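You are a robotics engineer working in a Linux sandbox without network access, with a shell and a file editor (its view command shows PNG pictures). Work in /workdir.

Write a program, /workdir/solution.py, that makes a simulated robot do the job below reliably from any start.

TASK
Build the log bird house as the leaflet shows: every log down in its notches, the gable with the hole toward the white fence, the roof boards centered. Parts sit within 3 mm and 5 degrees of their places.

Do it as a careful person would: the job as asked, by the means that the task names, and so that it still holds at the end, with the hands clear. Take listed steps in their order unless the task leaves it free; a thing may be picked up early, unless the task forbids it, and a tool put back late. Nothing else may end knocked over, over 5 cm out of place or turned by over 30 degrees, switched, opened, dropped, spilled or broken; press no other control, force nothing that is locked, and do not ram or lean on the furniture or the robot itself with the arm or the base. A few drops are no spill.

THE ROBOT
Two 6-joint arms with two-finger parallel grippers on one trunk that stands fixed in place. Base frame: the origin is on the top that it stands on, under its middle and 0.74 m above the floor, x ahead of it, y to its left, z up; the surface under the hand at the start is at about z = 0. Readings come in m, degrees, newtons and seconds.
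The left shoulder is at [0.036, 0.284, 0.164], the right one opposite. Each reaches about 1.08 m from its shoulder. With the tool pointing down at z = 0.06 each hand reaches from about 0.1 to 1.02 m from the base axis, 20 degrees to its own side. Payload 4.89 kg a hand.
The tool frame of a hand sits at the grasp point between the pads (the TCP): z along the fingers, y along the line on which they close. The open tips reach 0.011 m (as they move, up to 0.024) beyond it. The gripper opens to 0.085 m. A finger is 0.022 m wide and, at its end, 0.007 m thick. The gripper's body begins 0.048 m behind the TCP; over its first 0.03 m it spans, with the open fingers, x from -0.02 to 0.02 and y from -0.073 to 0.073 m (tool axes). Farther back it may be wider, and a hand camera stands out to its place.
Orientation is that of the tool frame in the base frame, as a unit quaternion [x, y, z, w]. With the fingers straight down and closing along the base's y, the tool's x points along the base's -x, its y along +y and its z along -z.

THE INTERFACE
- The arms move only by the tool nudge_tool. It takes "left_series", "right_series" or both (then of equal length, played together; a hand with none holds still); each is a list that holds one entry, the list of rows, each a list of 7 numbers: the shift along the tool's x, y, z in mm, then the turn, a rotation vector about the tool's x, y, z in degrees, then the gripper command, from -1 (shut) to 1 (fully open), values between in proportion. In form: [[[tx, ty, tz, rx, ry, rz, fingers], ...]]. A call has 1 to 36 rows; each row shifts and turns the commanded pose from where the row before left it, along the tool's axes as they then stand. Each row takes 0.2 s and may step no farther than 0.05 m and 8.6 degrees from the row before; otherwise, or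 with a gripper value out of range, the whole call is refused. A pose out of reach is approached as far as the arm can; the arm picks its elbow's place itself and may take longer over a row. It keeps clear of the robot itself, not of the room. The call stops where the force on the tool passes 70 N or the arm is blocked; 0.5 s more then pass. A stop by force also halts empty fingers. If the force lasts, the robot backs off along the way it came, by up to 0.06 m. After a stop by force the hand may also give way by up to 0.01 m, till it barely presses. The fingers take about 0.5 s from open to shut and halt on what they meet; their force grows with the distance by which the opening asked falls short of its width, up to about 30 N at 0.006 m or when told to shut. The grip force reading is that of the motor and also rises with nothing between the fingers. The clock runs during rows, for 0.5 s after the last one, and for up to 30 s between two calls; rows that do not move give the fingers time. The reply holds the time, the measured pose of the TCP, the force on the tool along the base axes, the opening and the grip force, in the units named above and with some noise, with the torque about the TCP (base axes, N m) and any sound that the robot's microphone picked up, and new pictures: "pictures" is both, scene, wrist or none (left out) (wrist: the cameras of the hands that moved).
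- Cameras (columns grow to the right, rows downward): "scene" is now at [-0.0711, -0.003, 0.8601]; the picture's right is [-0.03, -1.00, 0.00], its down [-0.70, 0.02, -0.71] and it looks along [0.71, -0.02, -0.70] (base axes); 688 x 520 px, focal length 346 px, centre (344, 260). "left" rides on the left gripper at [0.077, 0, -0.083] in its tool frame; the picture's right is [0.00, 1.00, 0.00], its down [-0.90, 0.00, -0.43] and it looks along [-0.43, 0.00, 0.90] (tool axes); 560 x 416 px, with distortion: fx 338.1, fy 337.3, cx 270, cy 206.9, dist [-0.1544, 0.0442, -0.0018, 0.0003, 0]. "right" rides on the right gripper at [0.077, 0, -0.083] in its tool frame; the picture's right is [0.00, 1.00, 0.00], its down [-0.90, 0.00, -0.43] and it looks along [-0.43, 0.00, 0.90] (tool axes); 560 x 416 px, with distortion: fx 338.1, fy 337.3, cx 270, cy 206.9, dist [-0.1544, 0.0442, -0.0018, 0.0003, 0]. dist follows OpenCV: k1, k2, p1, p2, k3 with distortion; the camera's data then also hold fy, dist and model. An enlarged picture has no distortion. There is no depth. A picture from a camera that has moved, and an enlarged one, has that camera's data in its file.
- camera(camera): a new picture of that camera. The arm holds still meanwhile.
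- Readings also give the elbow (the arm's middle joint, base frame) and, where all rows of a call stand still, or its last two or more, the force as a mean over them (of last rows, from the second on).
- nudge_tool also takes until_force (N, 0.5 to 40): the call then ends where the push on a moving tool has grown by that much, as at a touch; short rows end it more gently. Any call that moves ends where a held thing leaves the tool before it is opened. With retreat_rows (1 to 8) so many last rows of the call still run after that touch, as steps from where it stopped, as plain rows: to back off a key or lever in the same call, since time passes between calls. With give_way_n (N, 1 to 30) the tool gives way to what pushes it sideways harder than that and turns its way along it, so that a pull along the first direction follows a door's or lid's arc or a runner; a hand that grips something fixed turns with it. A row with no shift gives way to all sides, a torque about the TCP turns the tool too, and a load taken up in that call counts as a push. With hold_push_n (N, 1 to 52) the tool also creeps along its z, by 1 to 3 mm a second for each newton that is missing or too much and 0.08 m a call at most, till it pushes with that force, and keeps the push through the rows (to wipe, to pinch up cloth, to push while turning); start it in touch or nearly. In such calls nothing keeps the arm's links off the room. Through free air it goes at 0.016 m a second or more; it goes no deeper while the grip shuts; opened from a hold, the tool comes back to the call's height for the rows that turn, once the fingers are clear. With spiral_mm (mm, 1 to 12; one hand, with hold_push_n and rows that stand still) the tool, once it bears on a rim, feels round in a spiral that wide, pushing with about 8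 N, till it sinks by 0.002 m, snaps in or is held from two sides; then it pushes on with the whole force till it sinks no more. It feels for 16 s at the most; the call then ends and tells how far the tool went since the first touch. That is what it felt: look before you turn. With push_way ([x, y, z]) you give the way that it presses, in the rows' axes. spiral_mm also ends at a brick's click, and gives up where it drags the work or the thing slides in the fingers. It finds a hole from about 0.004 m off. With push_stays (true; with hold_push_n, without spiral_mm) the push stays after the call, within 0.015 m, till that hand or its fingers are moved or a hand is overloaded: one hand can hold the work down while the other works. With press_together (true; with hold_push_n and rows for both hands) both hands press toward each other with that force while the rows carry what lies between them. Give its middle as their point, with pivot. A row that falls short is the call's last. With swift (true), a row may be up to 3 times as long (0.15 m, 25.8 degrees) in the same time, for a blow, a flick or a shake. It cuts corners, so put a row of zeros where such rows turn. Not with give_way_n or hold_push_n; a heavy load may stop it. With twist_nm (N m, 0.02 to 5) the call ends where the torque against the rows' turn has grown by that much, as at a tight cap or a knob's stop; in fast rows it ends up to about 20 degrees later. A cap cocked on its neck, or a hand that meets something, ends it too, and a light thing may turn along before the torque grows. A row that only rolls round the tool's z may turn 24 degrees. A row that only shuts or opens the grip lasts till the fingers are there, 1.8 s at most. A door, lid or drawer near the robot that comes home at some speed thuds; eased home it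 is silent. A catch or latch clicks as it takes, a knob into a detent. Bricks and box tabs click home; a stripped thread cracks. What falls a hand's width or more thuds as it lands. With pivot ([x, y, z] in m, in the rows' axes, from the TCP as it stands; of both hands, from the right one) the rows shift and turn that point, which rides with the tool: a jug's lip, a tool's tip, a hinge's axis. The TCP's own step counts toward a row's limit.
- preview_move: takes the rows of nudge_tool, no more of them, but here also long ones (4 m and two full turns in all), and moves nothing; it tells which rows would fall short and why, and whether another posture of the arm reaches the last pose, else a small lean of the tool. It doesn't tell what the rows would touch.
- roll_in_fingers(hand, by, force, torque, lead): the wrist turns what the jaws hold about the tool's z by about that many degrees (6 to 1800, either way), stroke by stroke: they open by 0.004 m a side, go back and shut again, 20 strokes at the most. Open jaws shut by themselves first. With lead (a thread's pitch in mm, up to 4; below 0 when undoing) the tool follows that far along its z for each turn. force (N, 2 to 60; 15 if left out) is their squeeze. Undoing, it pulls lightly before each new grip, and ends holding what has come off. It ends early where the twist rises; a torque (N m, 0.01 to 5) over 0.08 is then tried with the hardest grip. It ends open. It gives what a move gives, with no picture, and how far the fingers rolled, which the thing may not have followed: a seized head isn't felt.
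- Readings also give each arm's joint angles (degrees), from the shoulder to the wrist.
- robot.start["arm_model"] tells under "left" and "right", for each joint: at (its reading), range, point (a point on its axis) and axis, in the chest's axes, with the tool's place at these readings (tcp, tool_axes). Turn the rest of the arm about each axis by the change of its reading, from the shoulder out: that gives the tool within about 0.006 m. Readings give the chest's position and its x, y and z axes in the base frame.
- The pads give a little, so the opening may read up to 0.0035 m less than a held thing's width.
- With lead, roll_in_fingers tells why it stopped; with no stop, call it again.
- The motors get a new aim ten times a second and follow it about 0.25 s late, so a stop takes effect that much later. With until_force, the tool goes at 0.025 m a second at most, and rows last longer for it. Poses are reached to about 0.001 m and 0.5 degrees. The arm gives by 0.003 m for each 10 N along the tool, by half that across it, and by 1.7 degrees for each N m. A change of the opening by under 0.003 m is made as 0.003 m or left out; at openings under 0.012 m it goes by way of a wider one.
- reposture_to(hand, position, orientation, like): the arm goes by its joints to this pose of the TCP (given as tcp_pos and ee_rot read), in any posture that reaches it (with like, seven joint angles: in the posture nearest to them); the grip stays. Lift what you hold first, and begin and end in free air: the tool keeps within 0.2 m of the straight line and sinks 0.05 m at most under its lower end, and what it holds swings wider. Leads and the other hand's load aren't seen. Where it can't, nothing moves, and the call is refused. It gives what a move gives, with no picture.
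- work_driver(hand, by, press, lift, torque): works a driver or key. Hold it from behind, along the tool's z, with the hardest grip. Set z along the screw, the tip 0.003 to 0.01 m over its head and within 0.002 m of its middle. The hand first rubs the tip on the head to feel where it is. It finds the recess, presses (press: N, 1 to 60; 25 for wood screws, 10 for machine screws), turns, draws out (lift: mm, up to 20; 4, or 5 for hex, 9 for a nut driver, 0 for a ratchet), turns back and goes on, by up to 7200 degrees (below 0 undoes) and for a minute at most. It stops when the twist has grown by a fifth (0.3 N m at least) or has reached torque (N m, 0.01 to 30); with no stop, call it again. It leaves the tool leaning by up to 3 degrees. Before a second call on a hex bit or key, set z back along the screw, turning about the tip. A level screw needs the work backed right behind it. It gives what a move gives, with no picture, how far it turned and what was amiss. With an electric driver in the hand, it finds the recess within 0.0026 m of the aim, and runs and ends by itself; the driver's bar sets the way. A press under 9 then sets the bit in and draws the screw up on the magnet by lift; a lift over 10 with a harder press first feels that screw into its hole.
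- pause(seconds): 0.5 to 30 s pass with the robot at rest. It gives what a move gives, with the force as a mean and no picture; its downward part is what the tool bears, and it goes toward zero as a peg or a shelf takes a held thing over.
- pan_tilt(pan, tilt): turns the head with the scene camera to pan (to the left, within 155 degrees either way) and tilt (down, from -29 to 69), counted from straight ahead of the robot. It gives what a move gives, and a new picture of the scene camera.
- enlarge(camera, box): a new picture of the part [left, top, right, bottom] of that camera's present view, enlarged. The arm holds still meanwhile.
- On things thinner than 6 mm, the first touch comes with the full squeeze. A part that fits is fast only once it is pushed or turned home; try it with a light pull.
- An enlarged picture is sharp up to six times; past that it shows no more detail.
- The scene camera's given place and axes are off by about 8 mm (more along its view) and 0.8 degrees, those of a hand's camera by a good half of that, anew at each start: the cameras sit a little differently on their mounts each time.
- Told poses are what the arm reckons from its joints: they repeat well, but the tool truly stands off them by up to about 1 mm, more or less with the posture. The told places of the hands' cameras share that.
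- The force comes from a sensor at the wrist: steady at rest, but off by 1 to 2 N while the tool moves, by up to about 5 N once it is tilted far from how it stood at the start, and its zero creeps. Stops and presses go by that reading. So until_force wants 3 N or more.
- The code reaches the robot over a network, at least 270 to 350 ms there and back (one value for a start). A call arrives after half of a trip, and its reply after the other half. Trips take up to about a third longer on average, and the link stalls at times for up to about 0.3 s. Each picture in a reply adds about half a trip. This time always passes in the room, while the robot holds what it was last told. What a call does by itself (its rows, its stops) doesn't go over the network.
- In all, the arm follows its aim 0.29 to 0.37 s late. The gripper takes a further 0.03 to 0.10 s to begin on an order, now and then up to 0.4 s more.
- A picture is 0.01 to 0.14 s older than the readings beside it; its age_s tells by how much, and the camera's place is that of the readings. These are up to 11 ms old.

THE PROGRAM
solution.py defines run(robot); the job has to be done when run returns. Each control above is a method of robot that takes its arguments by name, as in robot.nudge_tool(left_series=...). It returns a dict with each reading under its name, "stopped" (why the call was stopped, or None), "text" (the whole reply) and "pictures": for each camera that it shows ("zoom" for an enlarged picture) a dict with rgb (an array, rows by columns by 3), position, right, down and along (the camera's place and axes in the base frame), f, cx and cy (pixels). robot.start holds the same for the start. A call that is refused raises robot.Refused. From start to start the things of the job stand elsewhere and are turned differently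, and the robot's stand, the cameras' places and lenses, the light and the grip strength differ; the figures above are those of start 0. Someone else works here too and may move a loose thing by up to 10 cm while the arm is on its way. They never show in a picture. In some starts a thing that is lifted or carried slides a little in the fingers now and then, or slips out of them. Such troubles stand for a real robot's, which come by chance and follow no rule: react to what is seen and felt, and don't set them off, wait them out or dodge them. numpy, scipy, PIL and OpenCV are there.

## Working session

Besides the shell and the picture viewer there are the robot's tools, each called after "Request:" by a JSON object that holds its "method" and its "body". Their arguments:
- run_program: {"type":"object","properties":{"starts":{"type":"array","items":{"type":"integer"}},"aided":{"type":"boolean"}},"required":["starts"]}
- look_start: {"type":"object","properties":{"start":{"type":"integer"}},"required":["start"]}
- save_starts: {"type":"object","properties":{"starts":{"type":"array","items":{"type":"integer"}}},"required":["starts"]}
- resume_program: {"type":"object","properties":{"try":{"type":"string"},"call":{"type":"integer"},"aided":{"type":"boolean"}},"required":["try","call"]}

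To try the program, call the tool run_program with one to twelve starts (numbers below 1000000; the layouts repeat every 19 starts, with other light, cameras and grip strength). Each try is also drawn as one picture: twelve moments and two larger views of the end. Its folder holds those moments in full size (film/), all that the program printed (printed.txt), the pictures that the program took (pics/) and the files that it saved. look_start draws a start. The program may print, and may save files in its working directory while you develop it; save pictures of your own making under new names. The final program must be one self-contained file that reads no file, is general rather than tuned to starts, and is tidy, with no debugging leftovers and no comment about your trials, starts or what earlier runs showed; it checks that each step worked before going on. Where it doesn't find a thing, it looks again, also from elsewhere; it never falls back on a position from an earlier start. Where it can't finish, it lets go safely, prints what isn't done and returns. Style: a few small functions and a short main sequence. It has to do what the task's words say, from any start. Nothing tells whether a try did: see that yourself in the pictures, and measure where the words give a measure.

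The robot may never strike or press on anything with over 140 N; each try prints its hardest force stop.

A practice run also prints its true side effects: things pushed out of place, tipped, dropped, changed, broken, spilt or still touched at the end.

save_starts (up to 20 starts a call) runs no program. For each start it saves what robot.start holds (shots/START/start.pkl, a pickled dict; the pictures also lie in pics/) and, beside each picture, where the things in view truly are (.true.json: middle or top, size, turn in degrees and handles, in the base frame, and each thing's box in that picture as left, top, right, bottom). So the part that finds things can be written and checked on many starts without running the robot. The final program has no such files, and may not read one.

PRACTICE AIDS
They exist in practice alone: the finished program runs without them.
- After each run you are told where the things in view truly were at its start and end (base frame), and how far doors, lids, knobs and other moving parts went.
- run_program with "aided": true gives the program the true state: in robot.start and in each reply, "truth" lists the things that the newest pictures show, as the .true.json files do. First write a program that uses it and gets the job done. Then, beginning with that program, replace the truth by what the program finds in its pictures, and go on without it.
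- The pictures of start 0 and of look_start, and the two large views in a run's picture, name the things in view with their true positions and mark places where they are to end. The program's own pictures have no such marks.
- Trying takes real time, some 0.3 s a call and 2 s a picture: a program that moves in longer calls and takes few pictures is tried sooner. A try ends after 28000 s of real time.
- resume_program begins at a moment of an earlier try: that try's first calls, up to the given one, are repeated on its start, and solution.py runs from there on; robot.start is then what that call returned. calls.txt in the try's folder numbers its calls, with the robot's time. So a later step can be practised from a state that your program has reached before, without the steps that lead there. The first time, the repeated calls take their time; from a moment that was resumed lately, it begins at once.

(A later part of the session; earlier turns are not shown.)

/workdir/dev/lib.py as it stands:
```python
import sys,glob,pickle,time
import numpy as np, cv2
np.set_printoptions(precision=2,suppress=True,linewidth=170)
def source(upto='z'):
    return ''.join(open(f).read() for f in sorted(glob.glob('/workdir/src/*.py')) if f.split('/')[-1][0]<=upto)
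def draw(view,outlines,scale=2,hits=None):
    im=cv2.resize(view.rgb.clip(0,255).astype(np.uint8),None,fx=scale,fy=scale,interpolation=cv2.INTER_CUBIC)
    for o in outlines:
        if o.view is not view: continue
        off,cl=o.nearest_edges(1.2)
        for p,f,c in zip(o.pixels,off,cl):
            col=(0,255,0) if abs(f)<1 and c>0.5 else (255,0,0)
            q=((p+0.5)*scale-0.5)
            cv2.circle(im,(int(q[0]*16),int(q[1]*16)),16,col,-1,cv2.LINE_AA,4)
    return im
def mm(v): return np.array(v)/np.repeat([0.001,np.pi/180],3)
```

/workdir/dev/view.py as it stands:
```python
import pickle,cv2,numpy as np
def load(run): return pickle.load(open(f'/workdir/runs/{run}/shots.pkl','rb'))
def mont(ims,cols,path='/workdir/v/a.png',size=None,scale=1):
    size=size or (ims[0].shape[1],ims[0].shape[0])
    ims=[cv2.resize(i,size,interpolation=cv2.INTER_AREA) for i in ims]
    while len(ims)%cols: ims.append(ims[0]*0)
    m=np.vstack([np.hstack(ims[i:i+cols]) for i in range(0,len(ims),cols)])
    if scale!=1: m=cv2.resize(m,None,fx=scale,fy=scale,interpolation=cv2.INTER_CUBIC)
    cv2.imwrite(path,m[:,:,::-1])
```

View /workdir/start0/pics/000_scene.png

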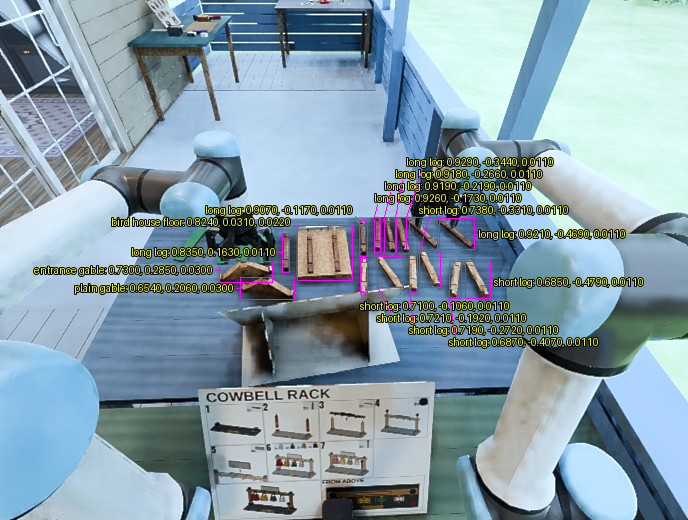

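```bash
cd /workdir; cat solution.py; cat dev/feas.py dev/t_cal.py; ls runs/*; cat runs/006_start0/printed.txt | head -80; cat runs/006_start0/calls.txt | head -20
```

```text
import pickle
import numpy as np
import cv2
from scipy.spatial.transform import Rotation as Rot

DOWN = np.diag([-1.0, 1.0, -1.0])


def rz(deg):
    return Rot.from_euler('z', deg, degrees=True).as_matrix()


def ry(deg):
    return Rot.from_euler('y', deg, degrees=True).as_matrix()


def rx(deg):
    return Rot.from_euler('x', deg, degrees=True).as_matrix()


class Arm:
    def __init__(self, robot, side):
        self.robot, self.side = robot, side
        self.grip = 1.0
        self.take(robot.start)

    def take(self, r):
        self.r = r
        self.p = np.array(r[self.side + '_tcp_pos'], float)
        self.R = Rot.from_quat(r[self.side + '_ee_rot']).as_matrix()

    def rows(self, p, R, step=0.04, turn=8.0):
        w = Rot.from_matrix(self.R.T @ R).as_rotvec()
        n = int(max(1, np.ceil(np.linalg.norm(p - self.p) / step), np.ceil(np.degrees(np.linalg.norm(w)) / turn)))
        out, Rc = [], self.R
        for i in range(n):
            out.append([*(Rc.T @ (p - self.p) / n * 1000), *np.degrees(w / n), self.grip])
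            Rc = Rc @ Rot.from_rotvec(w / n).as_matrix()
        return [[float(v) for v in r] for r in out]

    def go(self, p, R=None, step=0.04, **kw):
        p = np.array(p, float)
        R = self.R if R is None else R
        rows = self.rows(p, R, step)
        for i in range(0, len(rows), 36):
            r = self.robot.nudge_tool(**{self.side + '_series': [rows[i:i + 36]]}, **kw)
        self.take(r)
        print('go', self.side, np.round(p, 4), 'err mm', np.round((self.p - p) * 1000, 1), 'deg', np.round(np.degrees(Rot.from_matrix(R.T @ self.R).as_rotvec()), 2), r['stopped'], r[self.side + '_joint angles'], 't', r['t'])
        return r


SHOTS = []


def keep(name, r, arm):
    for c, pic in r['pictures'].items():
        SHOTS.append((name, c, pic, arm.p.copy(), arm.R.copy()))
    pickle.dump(SHOTS, open('shots.pkl', 'wb'))


def zooms(robot, arm, name, boxes):
    for box in boxes:
        r = robot.enlarge(camera=arm.side, box=box)
        keep(name, r, arm)


def snap(robot, A, name):
    r = robot.camera(camera=A.side)
    print(name, {k: v for k, v in r.items() if k not in ('pictures', 'text', 'truth')})
    keep(name, r, A)


def run(robot):
    L, Rr = Arm(robot, 'left'), Arm(robot, 'right')
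    L.go([0.6, 0.3, 0.36], DOWN)
    Rr.go([0.66, -0.3, 0.36], DOWN)
    V = rz(90) @ ry(-64.5) @ DOWN
    Rr.go([0.62, -0.1, 0.40], V)
    for g, yaw in ((1, 0), (1, 90), (0.0, 90), (-0.53, 90), (-0.53, 0)):
        L.grip = g
        L.go([0.62, 0.14, 0.28], rz(yaw) @ DOWN)
        snap(robot, Rr, 'gripper')
        zooms(robot, Rr, 'gripperz', [[110, 90, 430, 328]])
    L.grip = 1
    L.go([0.6, 0.35, 0.36], DOWN)
    Rr.go([0.66, -0.3, 0.36], DOWN)
    for A, s in ((Rr, -1), (L, 1)):
        for p, yaw, tilt in (([0.36, 0.30 * s, 0.45], -90 * s, 0), ([0.36, 0.2 * s, 0.42], -90 * s, -15), ([0.6, 0.42 * s, 0.40], 0, 0), ([0.78, 0.4 * s, 0.34], 0, 10), ([0.76, 0.15 * s, 0.34], 0, 10),
                             ([0.78, 0.03, 0.2], 0, 0), ([0.78, 0.03, 0.2], 60, 0), ([0.78, 0.03, 0.2], 120, 0), ([0.78, 0.03, 0.2], -60, 0), ([0.78, 0.03, 0.2], -120, 0), ([0.76, 0.03, 0.12], 0, -15),
                             ([0.78, 0.03 + 0.05 * s, 0.1], -90 * s, -30)):
            if abs(yaw) == 60 and yaw < 0:
                A.go(p, DOWN)
            A.go(p, rz(yaw) @ ry(tilt) @ DOWN)
            snap(robot, A, 'view')
        zooms(robot, A, 'floorz', [[0, 60, 280, 268], [280, 60, 560, 268]])
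        A.go([0.66, 0.36 * s, 0.36], DOWN)
    Rr.go([0.66, -0.4, 0.4], rz(-90) @ ry(-20) @ DOWN)
    snap(robot, Rr, 'rail')
    Rr.go([0.8, -0.4, 0.3], rz(-60) @ ry(-30) @ DOWN)
    snap(robot, Rr, 'rail')
    Rr.go([0.5, -0.4, 0.4], rz(-100) @ ry(-30) @ DOWN)
    snap(robot, Rr, 'rail')
import sys; sys.path.insert(0,'dev')
from kin0 import *
import pickle,json
from scipy.spatial.transform import Rotation as Rot
cards=pickle.load(open('dev/cards.pkl','rb'))
R_=lambda a,d:Rot.from_euler(a,d,degrees=True).as_matrix()
DOWN=np.diag([-1.,1,-1])
def best(side,c,Rp,O,smax,amax,need=0.067):
    res=[]
    for s in np.linspace(-smax,smax,9):
        for a in range(-amax,amax+1,5):
            R=Rp@R_('y',a)@DOWN
            p=c+Rp[:,0]*s-R[:,2]*0.015
            j=joints(side,p,R); j2=joints(side,p+[0,0,0.04],R)
            if j is None or j2 is None or j2['j4']<10: continue
            d=min(segdist(j['sh'],j['el'],O),segdist(j2['sh'],j2['el'],O))
            res.append((d<need,(abs(a)/20)**2+(s/0.03)**2 if d>=need else -d,d,s,a))
    if not res: return '     none    '
    r=min(res)
    return '%s%2d %+3d %+3d  '%('X' if r[0] else ' ',r[2]*1000,r[3]*1000,r[4])
print('    longL(l)      longR(r)      ridge l       ridge r       farshort l    farshort r   boardL up    boardR up')
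for n in range(19):
    fl=[t for t in json.load(open(f'shots/{n}/pics/000_scene.true.json'))['things'] if 'floor' in t['name']][0]
    O=card_outline(card_pts(0.078,cards[n][1],0))
    yaw=fl['yaw']-90; fence=1 if abs(yaw)<90 else -1
    yaw=(yaw+90)%180-90
    Rf=R_('z',yaw); c=np.array(fl['centre'])*[1,1,0]-Rf[:,0]*0.0175*fence
    P=lambda x,y,z:c+Rf@[x,y,z]
    print('%2d'%n,best('left',P(0,.045,.042),Rf,O,.035,30),best('right',P(0,-.045,.042),Rf,O,.035,30),
      best('left',P(0,0,.14),Rf,O,.035,30),best('right',P(0,0,.14),Rf,O,.035,30),
      best('left',P(.06,0,.03),Rf@R_('z',90),O,.02,45),best('right',P(.06,0,.03),Rf@R_('z',90),O,.02,45),
      best('left',P(0,.03,.13),Rf@R_('x',-37),O,.035,30),best('right',P(0,-.03,.13),Rf@R_('x',37),O,.035,30))
import sys; sys.path.insert(0,'/workdir/dev')
from lib import *; from view import *
exec(source('b'))
S=load('006_start0')
frame=shift(0.824,0.031)@turn('z',3)@shift(-0.0175)
fing=Shape([block((-13,13),(s*41,s*75),(-90,12)) for s in(-1,1)])
def mk(s):
    T=shift(*s[3]);T[:3,:3]=s[4]
    return View(s[2],screens=[(fing,T)])
ims=[]
for idx in (range(15,22),range(29,36)):
    views=[mk(S[i]) for i in idx]
    t=time.time(); mount,fr=calibrate(views,frame); print(time.time()-t,mm(untwist(mount)),mm(untwist(fr)))
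    for v in views:
        f=Fit([v],[(SHAPES['floor'],np.eye(4))],fr,(2,2,2,.3,.3,.5))
        print(mm(untwist(inv(fr)@f.pose)),f.match,mm(f.doubt))
        ims.append(draw(v,f.outlines))
mont([ims[i] for i in(0,2,5,6)],2,scale=0.75)
runs/002_start1:
pics

runs/003_start0:
calls.txt
film
film.png
pics
printed.txt
shots.pkl
solution.py

runs/004_start0:
calls.txt
film
film.png
pics
printed.txt
shots.pkl
solution.py

runs/005_start0:
calls.txt
film
film.png
pics
printed.txt
shots.pkl
solution.py

runs/006_start0:
calls.txt
film
film.png
pics
printed.txt
shots.pkl
solution.py
go left [0.6  0.3  0.36] err mm [-0.4 -0.3 -0.2] deg [0.11 0.   0.  ] None [-1.5, 6.1, 0.0, 81.7, 87.7, 89.9, -1.5] t 1.7
go right [ 0.66 -0.3   0.36] err mm [-0.5  0.5 -0.3] deg [-0.11  0.   -0.11] None [-1.3, 14.4, 0.0, 71.8, 86.2, 89.9, -1.4] t 3.3
go right [ 0.62 -0.1   0.4 ] err mm [ 1.4 -0.2  0.4] deg [0.45 0.27 0.1 ] None [-3.3, 9.1, 0.0, 90.9, 94.2, 25.9, -96.6] t 7.1
go left [0.62 0.14 0.28] err mm [-0.2  0.2 -0.7] deg [-0.11  0.11  0.  ] None [14.2, 16.8, 0.0, 80.4, 97.1, 90.1, 14.2] t 9.1
gripper {'stopped': None, 'taken': ''}
go left [0.62 0.14 0.28] err mm [0.  0.4 1.2] deg [-0.16  0.   -0.16] None [14.2, 16.8, 0.0, 80.2, 96.9, 90.0, 104.3] t 13.4
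gripper {'stopped': None, 'taken': ''}
go left [0.62 0.14 0.28] err mm [-0.1  0.3  0.1] deg [ 0.41 -0.08 -0.16] None [14.2, 16.5, 0.0, 80.8, 97.8, 90.1, 104.3] t 16.2
gripper {'stopped': None, 'taken': ''}
go left [0.62 0.14 0.28] err mm [ 0.6 -0.1 -0.8] deg [-0.16  0.    0.49] None [14.2, 17.0, 0.0, 80.2, 97.0, 90.0, 103.7] t 19.0
gripper {'stopped': None, 'taken': ''}
go left [0.62 0.14 0.28] err mm [-0.3 -0.3  0.8] deg [-0.11  0.   -0.23] None [14.3, 16.8, 0.0, 80.3, 97.0, 90.0, 14.4] t 23.4
gripper {'stopped': None, 'taken': ''}
go left [0.6  0.35 0.36] err mm [ 0.4  0.3 -0.1] deg [ 0.11 -0.11 -0.11] None [-7.0, 4.8, 0.0, 83.2, 88.1, 89.9, -6.8] t 26.5
go right [ 0.66 -0.3   0.36] err mm [ 0.1  0.3 -1.2] deg [-0.34  0.   -0.23] None [-1.4, 14.4, 0.0, 71.9, 86.2, 89.7, -1.7] t 30.3
go right [ 0.36 -0.3   0.45] err mm [ 0.3 -0.2  0.5] deg [ 0.    0.   -0.16] None [-2.7, -23.9, 0.0, 93.0, 69.1, 90.0, -92.8] t 33.7
view {'stopped': None, 'taken': ''}
go right [ 0.36 -0.2   0.42] err mm [0.2 0.4 0.2] deg [-0.    0.37 -0.  ] None [4.7, -23.2, 0.0, 98.8, 76.8, 75.5, -85.1] t 35.7
view {'stopped': None, 'taken': ''}
go right [ 0.6  -0.42  0.4 ] err mm [-0.6 -0.4 -0.9] deg [-0.34  0.23  0.34] None [-14.6, 4.8, 0.0, 77.3, 81.7, 89.7, -14.3] t 39.6
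view {'stopped': None, 'taken': ''}
go right [ 0.78 -0.4   0.34] err mm [0.1 0.5 0.2] deg [ 0.12 -0.02 -0.1 ] None [-8.6, 40.3, 0.0, 33.8, 64.2, 91.6, -8.6] t 42.1
view {'stopped': None, 'taken': ''}
go right [ 0.76 -0.15  0.34] err mm [-0.5 -0.6  0. ] deg [ 0.24 -0.13 -0.09] None [10.3, 47.9, 0.0, 20.2, 58.3, 88.4, 10.0] t 45.0
view {'stopped': None, 'taken': ''}
go right [0.78 0.03 0.2 ] err mm [0.6 0.4 0.8] deg [-0.23  0.34 -0.11] None [22.8, 55.3, 0.0, 29.2, 84.3, 89.7, 22.7] t 47.6
view {'stopped': None, 'taken': ''}
go right [0.78 0.03 0.2 ] err mm [-0.1 -0.7 -0.7] deg [ 0.27 -0.24  0.1 ] None [22.9, 54.4, 0.0, 31.4, 86.2, 90.0, -37.0] t 50.7
view {'stopped': None, 'taken': ''}
go right [0.78 0.03 0.2 ] err mm [-0.2  0.2  0.8] deg [-0.1   0.06  0.  ] None [23.0, 55.1, 0.0, 29.7, 84.7, 90.0, -97.0] t 53.8
view {'stopped': None, 'taken': ''}
go right [0.78 0.03 0.2 ] err mm [ 0.3  0.4 -1. ] deg [ 0.11  0.11 -0.11] None [22.9, 55.2, 0.0, 29.8, 84.8, 90.0, 22.9] t 58.2
go right [0.78 0.03 0.2 ] err mm [0.3 0.2 0. ] deg [-0.2   0.11  0.26] None [22.9, 54.8, 0.0, 30.4, 85.4, 89.9, 83.2] t 60.8
view {'stopped': None, 'taken': ''}
go right [0.78 0.03 0.2 ] err mm [-0.2  0.2 -0.1] deg [-0.16  0.04 -0.1 ] None [23.0, 54.8, 0.0, 30.4, 85.3, 90.1, 142.8] t 63.9
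view {'stopped': None, 'taken': ''}
go right [0.76 0.03 0.12] err mm [-0.3 -0.3  0.4] deg [0.04 0.07 0.34] None [25.3, 45.3, 0.0, 64.3, 123.1, 96.4, 24.9] t 68.5
view {'stopped': None, 'taken': ''}
go right [ 0.78 -0.02  0.1 ] err mm [-0.2  0.  -0.4] deg [-0.16  0.    0.04] None [11.2, 45.8, 0.0, 68.6, 120.6, 60.6, -77.2] t 72.4
view {'stopped': None, 'taken': ''}
go right [ 0.66 -0.36  0.36] err mm [0.3 1.1 0.6] deg [ 0.   -0.11 -0.23] None [-7.0, 13.1, 0.0, 73.3, 86.6, 90.0, -7.2] t 77.3
go left [0.36 0.3  0.45] err mm [ 0.4  1.8 -0.3] deg [-0.    0.16  0.16] None [-2.9, -24.0, 0.0, 93.1, 69.2, 90.1, -93.1] t 80.7
view {'stopped': None, 'taken': ''}
go left [0.36 0.2  0.42] err mm [-0.4 -0.6  0.5] deg [ 0.26 -0.03  0.13] None [4.5, -23.2, 0.0, 98.7, 76.5, 75.0, -85.5] t 82.7
view {'stopped': None, 'taken': ''}
go left [0.6  0.42 0.4 ] err mm [-0.3  1.2  0.2] deg [ 0.34  0.23 -0.34] None [-14.6, 4.8, 0.0, 77.2, 81.7, 89.8, -14.2] t 86.6
view {'stopped': None, 'taken': ''}
go left [0.78 0.4  0.34] err mm [ 0.6 -0.5  1. ] deg [-0.33 -0.48 -0.14] None [-8.5, 39.9, 0.0, 34.4, 65.0, 91.7, -8.3] t 90.0
view {'stopped': None, 'taken': ''}
go left [0.76 0.15 0.34] err mm [-1.6  1.   1. ] deg [0.23 0.33 0.02] None [10.1, 48.0, 0.0, 19.8, 57.6, 88.0, 9.9] t 92.9
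view {'stopped': None, 'taken': ''}
go left [0.78 0.03 0.2 ] err mm [-0.2 -0.4 -0.9] deg [-0.23  0.11  0.23] None [19.1, 48.2, 0.0, 42.6, 90.7, 90.2, 18.9] t 95.3
view {'stopped': None, 'taken': ''}
go left [0.78 0.03 0.2 ] err mm [-0.2 -1.1 -0.4] deg [ 0.21 -0.14 -0.  ] None [19.1, 47.9, 0.0, 43.2, 91.3, 90.0, 79.1] t 99.3
view {'stopped': None, 'taken': ''}
go left [0.78 0.03 0.2 ] err mm [ 0.   0.  -0.4] deg [-0.13  0.47  0.1 ] None [18.9, 47.8, 0.0, 43.5, 91.5, 89.7, 138.8] t 102.4
view {'stopped': None, 'taken': ''}
go left [0.78 0.03 0.2 ] err mm [ 0.1  0.1 -0.2] deg [-0.23 -0.11 -0.23] None [19.1, 48.0, 0.0, 42.9, 91.0, 90.2, 19.3] t 106.8
go left [0.78 0.03 0.2 ] err mm [ 0.   0.1 -0.1] deg [-0.14  0.21  0.  ] None [19.1, 48.1, 0.0, 42.7, 90.7, 90.2, -41.0] t 109.4
view {'stopped': None, 'taken': ''}
go left [0.78 0.03 0.2 ] err mm [-0.1  0.1 -0.3] deg [ 0.21 -0.14  0.16] None [19.0, 48.2, 0.0, 42.6, 90.5, 90.0, -101.2] t 112.5
view {'stopped': None, 'taken': ''}
go left [0.76 0.03 0.12] err mm [ 0.7 -0.2 -0.4] deg [-0.13 -0.06 -0.1 ] None [21.2, 41.0, 0.0, 72.4, 127.5, 95.5, 20.6] t 117.3
view {'stopped': None, 'taken': ''}
go left [0.78 0.08 0.1 ] err mm [-0.6  0.5 -0.1] deg [ 0.11 -0.16 -0.2 ] None [6.6, 42.8, 0.0, 73.4, 119.9, 60.0, -82.3] t 121.2
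view {'stopped': None, 'taken': ''}
go left [0.66 0.36 0.36] err mm [0.3 0.  0.3] deg [-0.11 -0.23  0.11] None [-7.1, 13.1, 0.0, 73.4, 86.7, 90.1, -7.1] t 126.0
go right [ 0.66 -0.4   0.4 ] err mm [ 0.6 -0.2  0. ] deg [ 0.09 -0.11  0.07] None [-3.0, 14.4, 0.0, 68.4, 83.8, 110.0, 86.9] t 129.4
rail {'stopped': None, 'taken': ''}
go right [ 0.8 -0.4  0.3] err mm [-0.4 -0.4  0.4] deg [ 0.18  0.02 -0.18] None [-0.8, 27.3, 0.0, 71.5, 115.0, 115.5, 55.4] t 131.9
rail {'stopped': None, 'taken': ''}
go right [ 0.5 -0.4  0.4] err mm [-0.1  0.7 -1.9] deg [-0.57 -0.16  0.07] None [0.9, -4.0, 0.0, 89.8, 80.2, 119.7, 102.2] t 135.0
rail {'stopped': None, 'taken': ''}
1 1.7 s nudge_tool
2 3.3 s nudge_tool
3 7.1 s nudge_tool
4 9.1 s nudge_tool
5 9.4 s camera
6 9.8 s enlarge
7 13.4 s nudge_tool
8 13.7 s camera
9 14.2 s enlarge
10 16.2 s nudge_tool
11 16.5 s camera
12 17.0 s enlarge
13 19.0 s nudge_tool
14 19.3 s camera
15 19.8 s enlarge
16 23.4 s nudge_tool
17 23.7 s camera
18 24.2 s enlarge
19 26.5 s nudge_tool
20 30.3 s nudge_tool
```

```bash
cd /workdir; cat > /tmp/m.py <<'E'
import sys; sys.path.insert(0,'/workdir/dev')
from view import *
S=load('006_start0')
print([(i,s[0],s[1]) for i,s in enumerate(S)])
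mont([S[i][2]['rgb'] for i in (10,11,12,13,14,24,26,27,28)],3,'/workdir/v/a.png')
S=load('004_start0')
print([(i,s[0],s[1]) for i,s in enumerate(S)])
E
python3 /tmp/m.py; cat shots/0/pics/000_scene.true.json | head -c 1500
```

```text
[(0, 'gripper', 'right'), (1, 'gripperz', 'zoom'), (2, 'gripper', 'right'), (3, 'gripperz', 'zoom'), (4, 'gripper', 'right'), (5, 'gripperz', 'zoom'), (6, 'gripper', 'right'), (7, 'gripperz', 'zoom'), (8, 'gripper', 'right'), (9, 'gripperz', 'zoom'), (10, 'view', 'right'), (11, 'view', 'right'), (12, 'view', 'right'), (13, 'view', 'right'), (14, 'view', 'right'), (15, 'view', 'right'), (16, 'view', 'right'), (17, 'view', 'right'), (18, 'view', 'right'), (19, 'view', 'right'), (20, 'view', 'right'), (21, 'view', 'right'), (22, 'floorz', 'zoom'), (23, 'floorz', 'zoom'), (24, 'view', 'left'), (25, 'view', 'left'), (26, 'view', 'left'), (27, 'view', 'left'), (28, 'view', 'left'), (29, 'view', 'left'), (30, 'view', 'left'), (31, 'view', 'left'), (32, 'view', 'left'), (33, 'view', 'left'), (34, 'view', 'left'), (35, 'view', 'left'), (36, 'floorz', 'zoom'), (37, 'floorz', 'zoom'), (38, 'rail', 'right'), (39, 'rail', 'right'), (40, 'rail', 'right')]
[(0, 'leaf', 'right'), (1, 'leafz', 'zoom'), (2, 'leafz', 'zoom'), (3, 'leafz', 'zoom'), (4, 'leafz', 'zoom'), (5, 'leafz', 'zoom'), (6, 'leafz', 'zoom'), (7, 'leafz', 'zoom'), (8, 'leafz', 'zoom'), (9, 'leafz', 'zoom'), (10, 'card', 'left'), (11, 'card', 'left'), (12, 'head', 'scene'), (13, 'gable', 'left'), (14, 'gable', 'left'), (15, 'gablez', 'zoom'), (16, 'logside', 'left'), (17, 'logz', 'zoom'), (18, 'logz', 'zoom')]
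{"time_s": 0.0, "things": [{"name": "bird house floor", "centre": [0.824, 0.031, 0.022], "size": [0.18, 0.235, 0.043], "yaw": 93.0, "tilt": 0, "foot_top_z": [0.0, 0.043], "box": [297, 225, 352, 280]}, {"name": "short log", "centre": [0.71, -0.106, 0.011], "size": [0.15, 0.02, 0.022], "yaw": 174.0, "tilt": 0, "foot_top_z": [0.0, 0.022], "box": [360, 258, 367, 292]}, {"name": "short log", "centre": [0.721, -0.192, 0.011], "size": [0.15, 0.02, 0.022], "yaw": -159.0, "tilt": 0, "foot_top_z": [0.0, 0.022], "box": [377, 256, 403, 287]}, {"name": "short log", "centre": [0.738, -0.331, 0.011], "size": [0.15, 0.02, 0.022], "yaw": 7.0, "tilt": 0, "foot_top_z": [0.0, 0.022], "box": [419, 251, 440, 287]}, {"name": "short log", "centre": [0.719, -0.272, 0.011], "size": [0.15, 0.02, 0.022], "yaw": 171.0, "tilt": 0, "foot_top_z": [0.0, 0.022], "box": [409, 255, 417, 292]}, {"name": "short log", "centre": [0.685, -0.479, 0.011], "size": [0.15, 0.02, 0.022], "yaw": 5.0, "tilt": 0, "foot_top_z": [0.0, 0.022], "box": [465, 261, 490, 298]}, {"name": "short log", "centre": [0.687, -0.407, 0.011], "size": [0.15, 0.02, 0.022], "yaw": 159.0, "tilt": 0, "foot_top_z": [0.0, 0.022], "box": [449, 261, 461, 298]}, {"name": "long log", "centre": [0.907, -0.117, 0.011], "size": [0.18, 0.02, 0.022], "yaw": 178.0, "tilt": 0, "foot_top_z": [0.0, 0.022], "box": [359, 220, 367, 256]}, {"name": "long log", "centre": [0.926, -0.173, 0.011], "size": [0.18, 0.02, 0.022], "yaw": 173.0, "tilt": 0, "foot_top_z": [0.0,
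```

View /workdir/v/a.png

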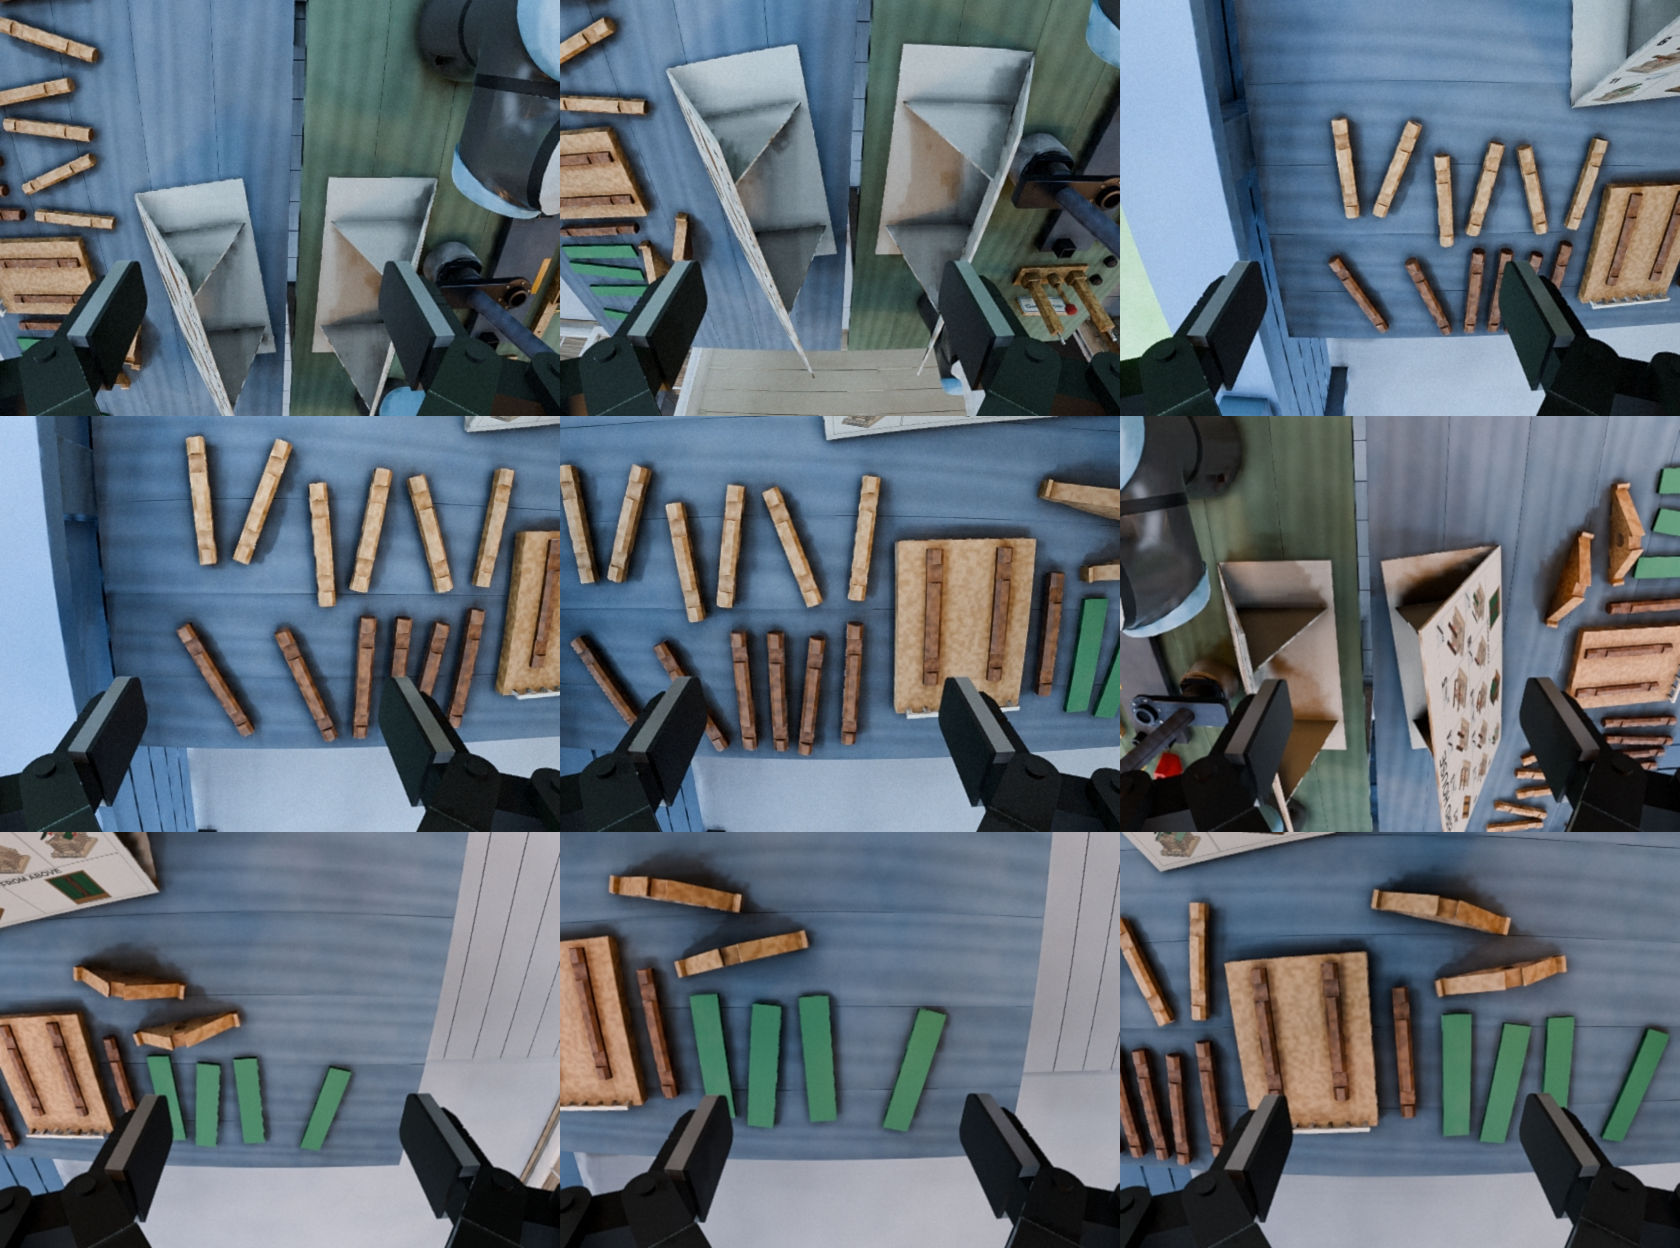

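```bash
cd /workdir; cat > /tmp/m.py <<'E'
import sys; sys.path.insert(0,'/workdir/dev')
from view import *
S=load('004_start0')
mont([S[i][2]['rgb'] for i in range(1,10)],3,'/workdir/v/a.png')
E
python3 /tmp/m.py
cat > /tmp/t.py <<'E'
import json,numpy as np
for n in range(19):
    T=json.load(open(f'/workdir/shots/{n}/pics/000_scene.true.json'))['things']
    names={}
    for c in ('scene','left','right'):
        try:
            for t in json.load(open(f'/workdir/shots/{n}/pics/000_{c}.true.json'))['things']:
                names[(t['name'],tuple(t['centre']))]=t
        except Exception as e: pass
    print(n,' '.join('%s(%.2f,%.2f,%d)'%(''.join(w[0] for w in k[0].split()),k[1][0],k[1][1],t['yaw']) for k,t in names.items()))
E
python3 /tmp/t.py
```

```text
0 bhf(0.82,0.03,93) sl(0.71,-0.11,174) sl(0.72,-0.19,-159) sl(0.74,-0.33,7) sl(0.72,-0.27,171) sl(0.69,-0.48,5) sl(0.69,-0.41,159) ll(0.91,-0.12,178) ll(0.93,-0.17,173) ll(0.92,-0.22,-180) ll(0.92,-0.27,-179) ll(0.92,-0.47,-152) ll(0.93,-0.34,25) ll(0.83,0.16,-176) eg(0.73,0.28,102) pg(0.65,0.21,79)
1 bhf(0.88,0.03,87) sl(0.66,-0.10,175) sl(0.70,-0.17,169) sl(0.68,-0.38,7) sl(0.71,-0.27,180) sl(0.69,-0.23,1) sl(0.64,-0.49,-7) ll(0.93,-0.11,178) ll(0.92,-0.15,176) ll(0.91,-0.22,-179) ll(0.80,-0.32,-179) ll(0.93,-0.48,152) ll(0.89,-0.36,-174) ll(0.83,0.17,-171) eg(0.61,0.11,-87) pg(0.68,0.25,-97)
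2 bhf(0.84,0.03,-95) sl(0.72,-0.10,-175) sl(0.71,-0.18,-178) sl(0.65,-0.26,159) sl(0.65,0.01,76) sl(0.64,-0.34,-174) sl(0.62,-0.46,-153) ll(0.92,-0.11,177) ll(0.91,-0.18,179) ll(0.90,-0.24,173) ll(0.87,-0.47,-177) ll(0.92,-0.31,-173) ll(0.93,-0.37,179) ll(0.91,0.16,-179) eg(0.74,0.44,70) pg(0.68,0.19,85)
3 bhf(0.84,0.05,92) sl(0.64,-0.12,62) sl(0.63,0.04,50) sl(0.65,-0.23,178) sl(0.70,-0.28,175) sl(0.68,-0.35,-5) sl(0.59,-0.43,-23) ll(0.87,-0.13,-2) ll(0.84,-0.17,179) ll(0.91,-0.23,-178) ll(0.92,-0.28,-176) ll(0.91,-0.33,-180) ll(0.88,-0.45,-123) ll(0.86,0.29,6) eg(0.61,0.26,95) pg(0.68,0.28,73)
4 bhf(0.85,-0.03,89) sl(0.70,-0.15,180) sl(0.69,-0.20,175) sl(0.69,-0.26,0) sl(0.66,-0.33,6) sl(0.87,-0.55,-166) sl(0.69,-0.53,99) ll(0.91,-0.17,-178) ll(0.91,-0.22,178) ll(0.90,-0.27,-174) ll(0.89,-0.33,-175) ll(0.86,-0.39,177) ll(0.90,-0.47,-171) ll(0.66,-0.03,118) eg(0.77,0.20,85) pg(0.69,0.17,-115)
5 bhf(0.83,0.03,90) sl(0.63,0.20,-79) sl(0.65,-0.04,-57) sl(0.65,-0.20,-115) sl(0.66,-0.48,-174) sl(0.71,-0.34,177) sl(0.71,-0.38,179) ll(0.83,-0.17,-178) ll(0.99,-0.07,-102) ll(0.92,-0.23,178) ll(0.90,-0.30,178) ll(0.82,-0.48,131) ll(0.97,-0.45,65) ll(0.91,0.17,177) eg(0.76,0.26,73) pg(0.69,0.26,87)
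6 bhf(0.79,0.01,-88) sl(0.68,-0.12,176) sl(0.70,-0.18,-180) sl(0.71,-0.23,179) sl(0.83,-0.28,7) sl(0.56,-0.24,98) sl(0.95,-0.51,-140) ll(0.91,-0.12,-179) ll(0.91,-0.17,179) ll(0.77,-0.42,101) ll(0.93,-0.21,-5) ll(0.91,-0.33,-179) ll(0.91,-0.38,179) ll(0.90,0.16,-168) eg(0.61,0.09,-73) pg(0.66,0.25,155)
7 bhf(0.80,0.04,90) sl(0.49,-0.24,22) sl(0.68,-0.14,160) sl(0.68,-0.24,163) sl(0.69,-0.50,29) sl(0.92,-0.51,153) sl(0.68,-0.35,-145) ll(0.90,-0.09,177) ll(0.91,-0.15,-174) ll(0.91,-0.21,175) ll(0.89,-0.28,175) ll(0.90,-0.34,177) ll(0.93,-0.39,-171) ll(0.90,0.17,177) eg(0.71,0.30,-107) pg(0.62,0.23,-101)
8 bhf(0.81,0.10,97) sl(0.62,0.10,-74) sl(0.74,-0.04,-179) sl(0.79,-0.12,-172) sl(0.72,-0.20,174) sl(0.66,-0.30,164) sl(0.71,-0.42,77) ll(0.92,-0.05,169) ll(0.60,-0.14,84) ll(0.91,-0.18,-180) ll(0.91,-0.24,180) ll(0.91,-0.29,180) ll(0.87,-0.37,26) ll(1.01,0.13,90) eg(0.73,0.32,-120) pg(0.70,0.47,20)
9 bhf(0.87,-0.02,85) sl(0.67,-0.18,-178) sl(0.73,-0.22,-175) sl(0.69,-0.27,178) sl(0.50,-0.36,62) sl(0.64,-0.38,-168) sl(0.81,-0.52,-29) ll(0.90,-0.17,-174) ll(0.92,-0.23,177) ll(0.92,-0.27,179) ll(0.85,-0.33,172) ll(0.91,-0.38,-179) ll(0.93,-0.54,-80) ll(0.83,0.12,170) eg(0.69,0.02,72) pg(0.61,0.17,-91)
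10 bhf(0.72,-0.08,85) sl(0.73,-0.22,170) sl(0.70,-0.27,177) sl(0.71,-0.32,179) sl(0.72,-0.36,178) sl(0.60,-0.40,-91) sl(0.65,-0.59,96) ll(1.00,-0.12,-111) ll(0.90,-0.28,179) ll(0.91,-0.33,-5) ll(0.92,-0.37,-178) ll(0.86,-0.42,1) ll(0.84,-0.58,-93) ll(0.90,-0.01,-107) eg(0.64,0.14,120) pg(0.66,0.30,-142)
11 bhf(0.83,-0.09,92) sl(0.69,-0.21,-177) sl(0.73,-0.28,-179) sl(0.65,-0.06,81) sl(0.65,-0.35,167) sl(0.77,-0.55,-67) sl(0.57,-0.54,168) ll(0.93,-0.22,-175) ll(0.93,-0.27,179) ll(0.88,-0.33,179) ll(0.91,-0.39,-179) ll(0.91,-0.43,-179) ll(0.92,-0.57,-145) ll(0.91,0.13,4) eg(0.77,0.17,89) pg(0.63,0.13,122)
12 bhf(0.80,0.00,89) sl(0.70,-0.12,-174) sl(0.69,-0.18,179) sl(0.67,-0.23,175) sl(0.71,-0.28,180) sl(0.71,-0.33,-179) sl(0.62,-0.42,121) ll(0.93,-0.22,174) ll(0.96,0.03,90) ll(0.91,-0.14,173) ll(0.90,-0.28,179) ll(0.90,-0.33,-176) ll(0.87,-0.48,163) ll(0.61,0.07,75) eg(0.75,0.21,102) pg(0.63,0.27,-75)
13 bhf(0.82,0.01,92) sl(0.70,-0.12,178) sl(0.73,-0.30,25) sl(0.71,-0.22,179) sl(0.84,-0.45,-19) sl(0.57,-0.27,-104) sl(0.56,-0.40,178) ll(0.92,-0.12,174) ll(0.91,-0.17,179) ll(0.90,-0.22,176) ll(0.91,-0.28,179) ll(0.93,-0.33,-180) ll(0.87,-0.38,-178) ll(0.66,0.03,-94) eg(0.64,0.32,-81) pg(0.90,0.23,1)
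14 bhf(0.83,0.03,90) sl(0.66,-0.01,88) sl(0.72,-0.15,-31) sl(0.61,-0.07,-96) sl(0.64,-0.26,175) sl(0.67,-0.32,-171) sl(0.62,-0.45,-79) ll(0.90,-0.11,-1) ll(0.93,-0.18,-178) ll(0.92,-0.24,171) ll(1.00,0.05,-103) ll(0.85,-0.39,-167) ll(0.99,-0.44,97) ll(0.91,0.17,-179) eg(0.77,0.35,89) pg(0.66,0.22,-148)
15 bhf(0.86,0.03,84) sl(0.70,-0.11,-172) sl(0.71,-0.16,-177) sl(0.66,-0.22,2) sl(0.71,-0.27,-177) sl(0.67,-0.33,173) sl(0.68,-0.41,177) ll(0.90,-0.12,-176) ll(0.91,-0.17,179) ll(0.90,-0.25,-8) ll(0.86,-0.46,13) ll(0.92,-0.32,-171) ll(0.91,-0.39,173) ll(0.92,0.17,-177) eg(0.66,0.40,169) pg(0.74,0.25,111)
16 bhf(0.80,0.04,89) sl(0.66,-0.09,177) sl(0.70,-0.22,12) sl(0.63,0.03,-108) sl(0.65,-0.16,-174) sl(0.71,-0.29,176) sl(0.71,-0.36,170) ll(0.90,-0.11,-168) ll(0.93,-0.17,179) ll(0.90,-0.25,15) ll(0.72,-0.46,24) ll(0.91,-0.32,-175) ll(0.93,-0.45,-42) ll(0.61,0.29,-94) eg(0.73,0.25,-85) pg(0.66,0.27,92)
17 bhf(0.83,0.03,90) sl(0.69,-0.11,173) sl(0.68,-0.16,-179) sl(0.71,-0.21,-172) sl(0.61,-0.29,-22) sl(0.78,-0.49,-145) sl(0.60,-0.41,52) ll(0.93,-0.11,-178) ll(0.93,-0.16,-180) ll(0.93,-0.22,-177) ll(0.88,-0.27,175) ll(0.91,-0.34,177) ll(0.90,-0.38,179) ll(0.87,0.16,-171) eg(0.75,0.37,-160) pg(0.63,0.14,61)
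18 bhf(0.90,0.04,92) sl(0.71,-0.14,-176) sl(0.67,-0.02,-166) sl(0.72,-0.21,176) sl(0.69,-0.28,-178) sl(0.69,-0.33,-179) sl(0.68,-0.43,168) ll(0.90,-0.10,-179) ll(0.92,-0.19,-171) ll(0.87,-0.43,172) ll(0.93,-0.26,180) ll(0.92,-0.34,-175) ll(0.90,-0.38,180) ll(0.89,0.17,177) eg(0.62,0.35,-167) pg(0.72,0.15,69)
```

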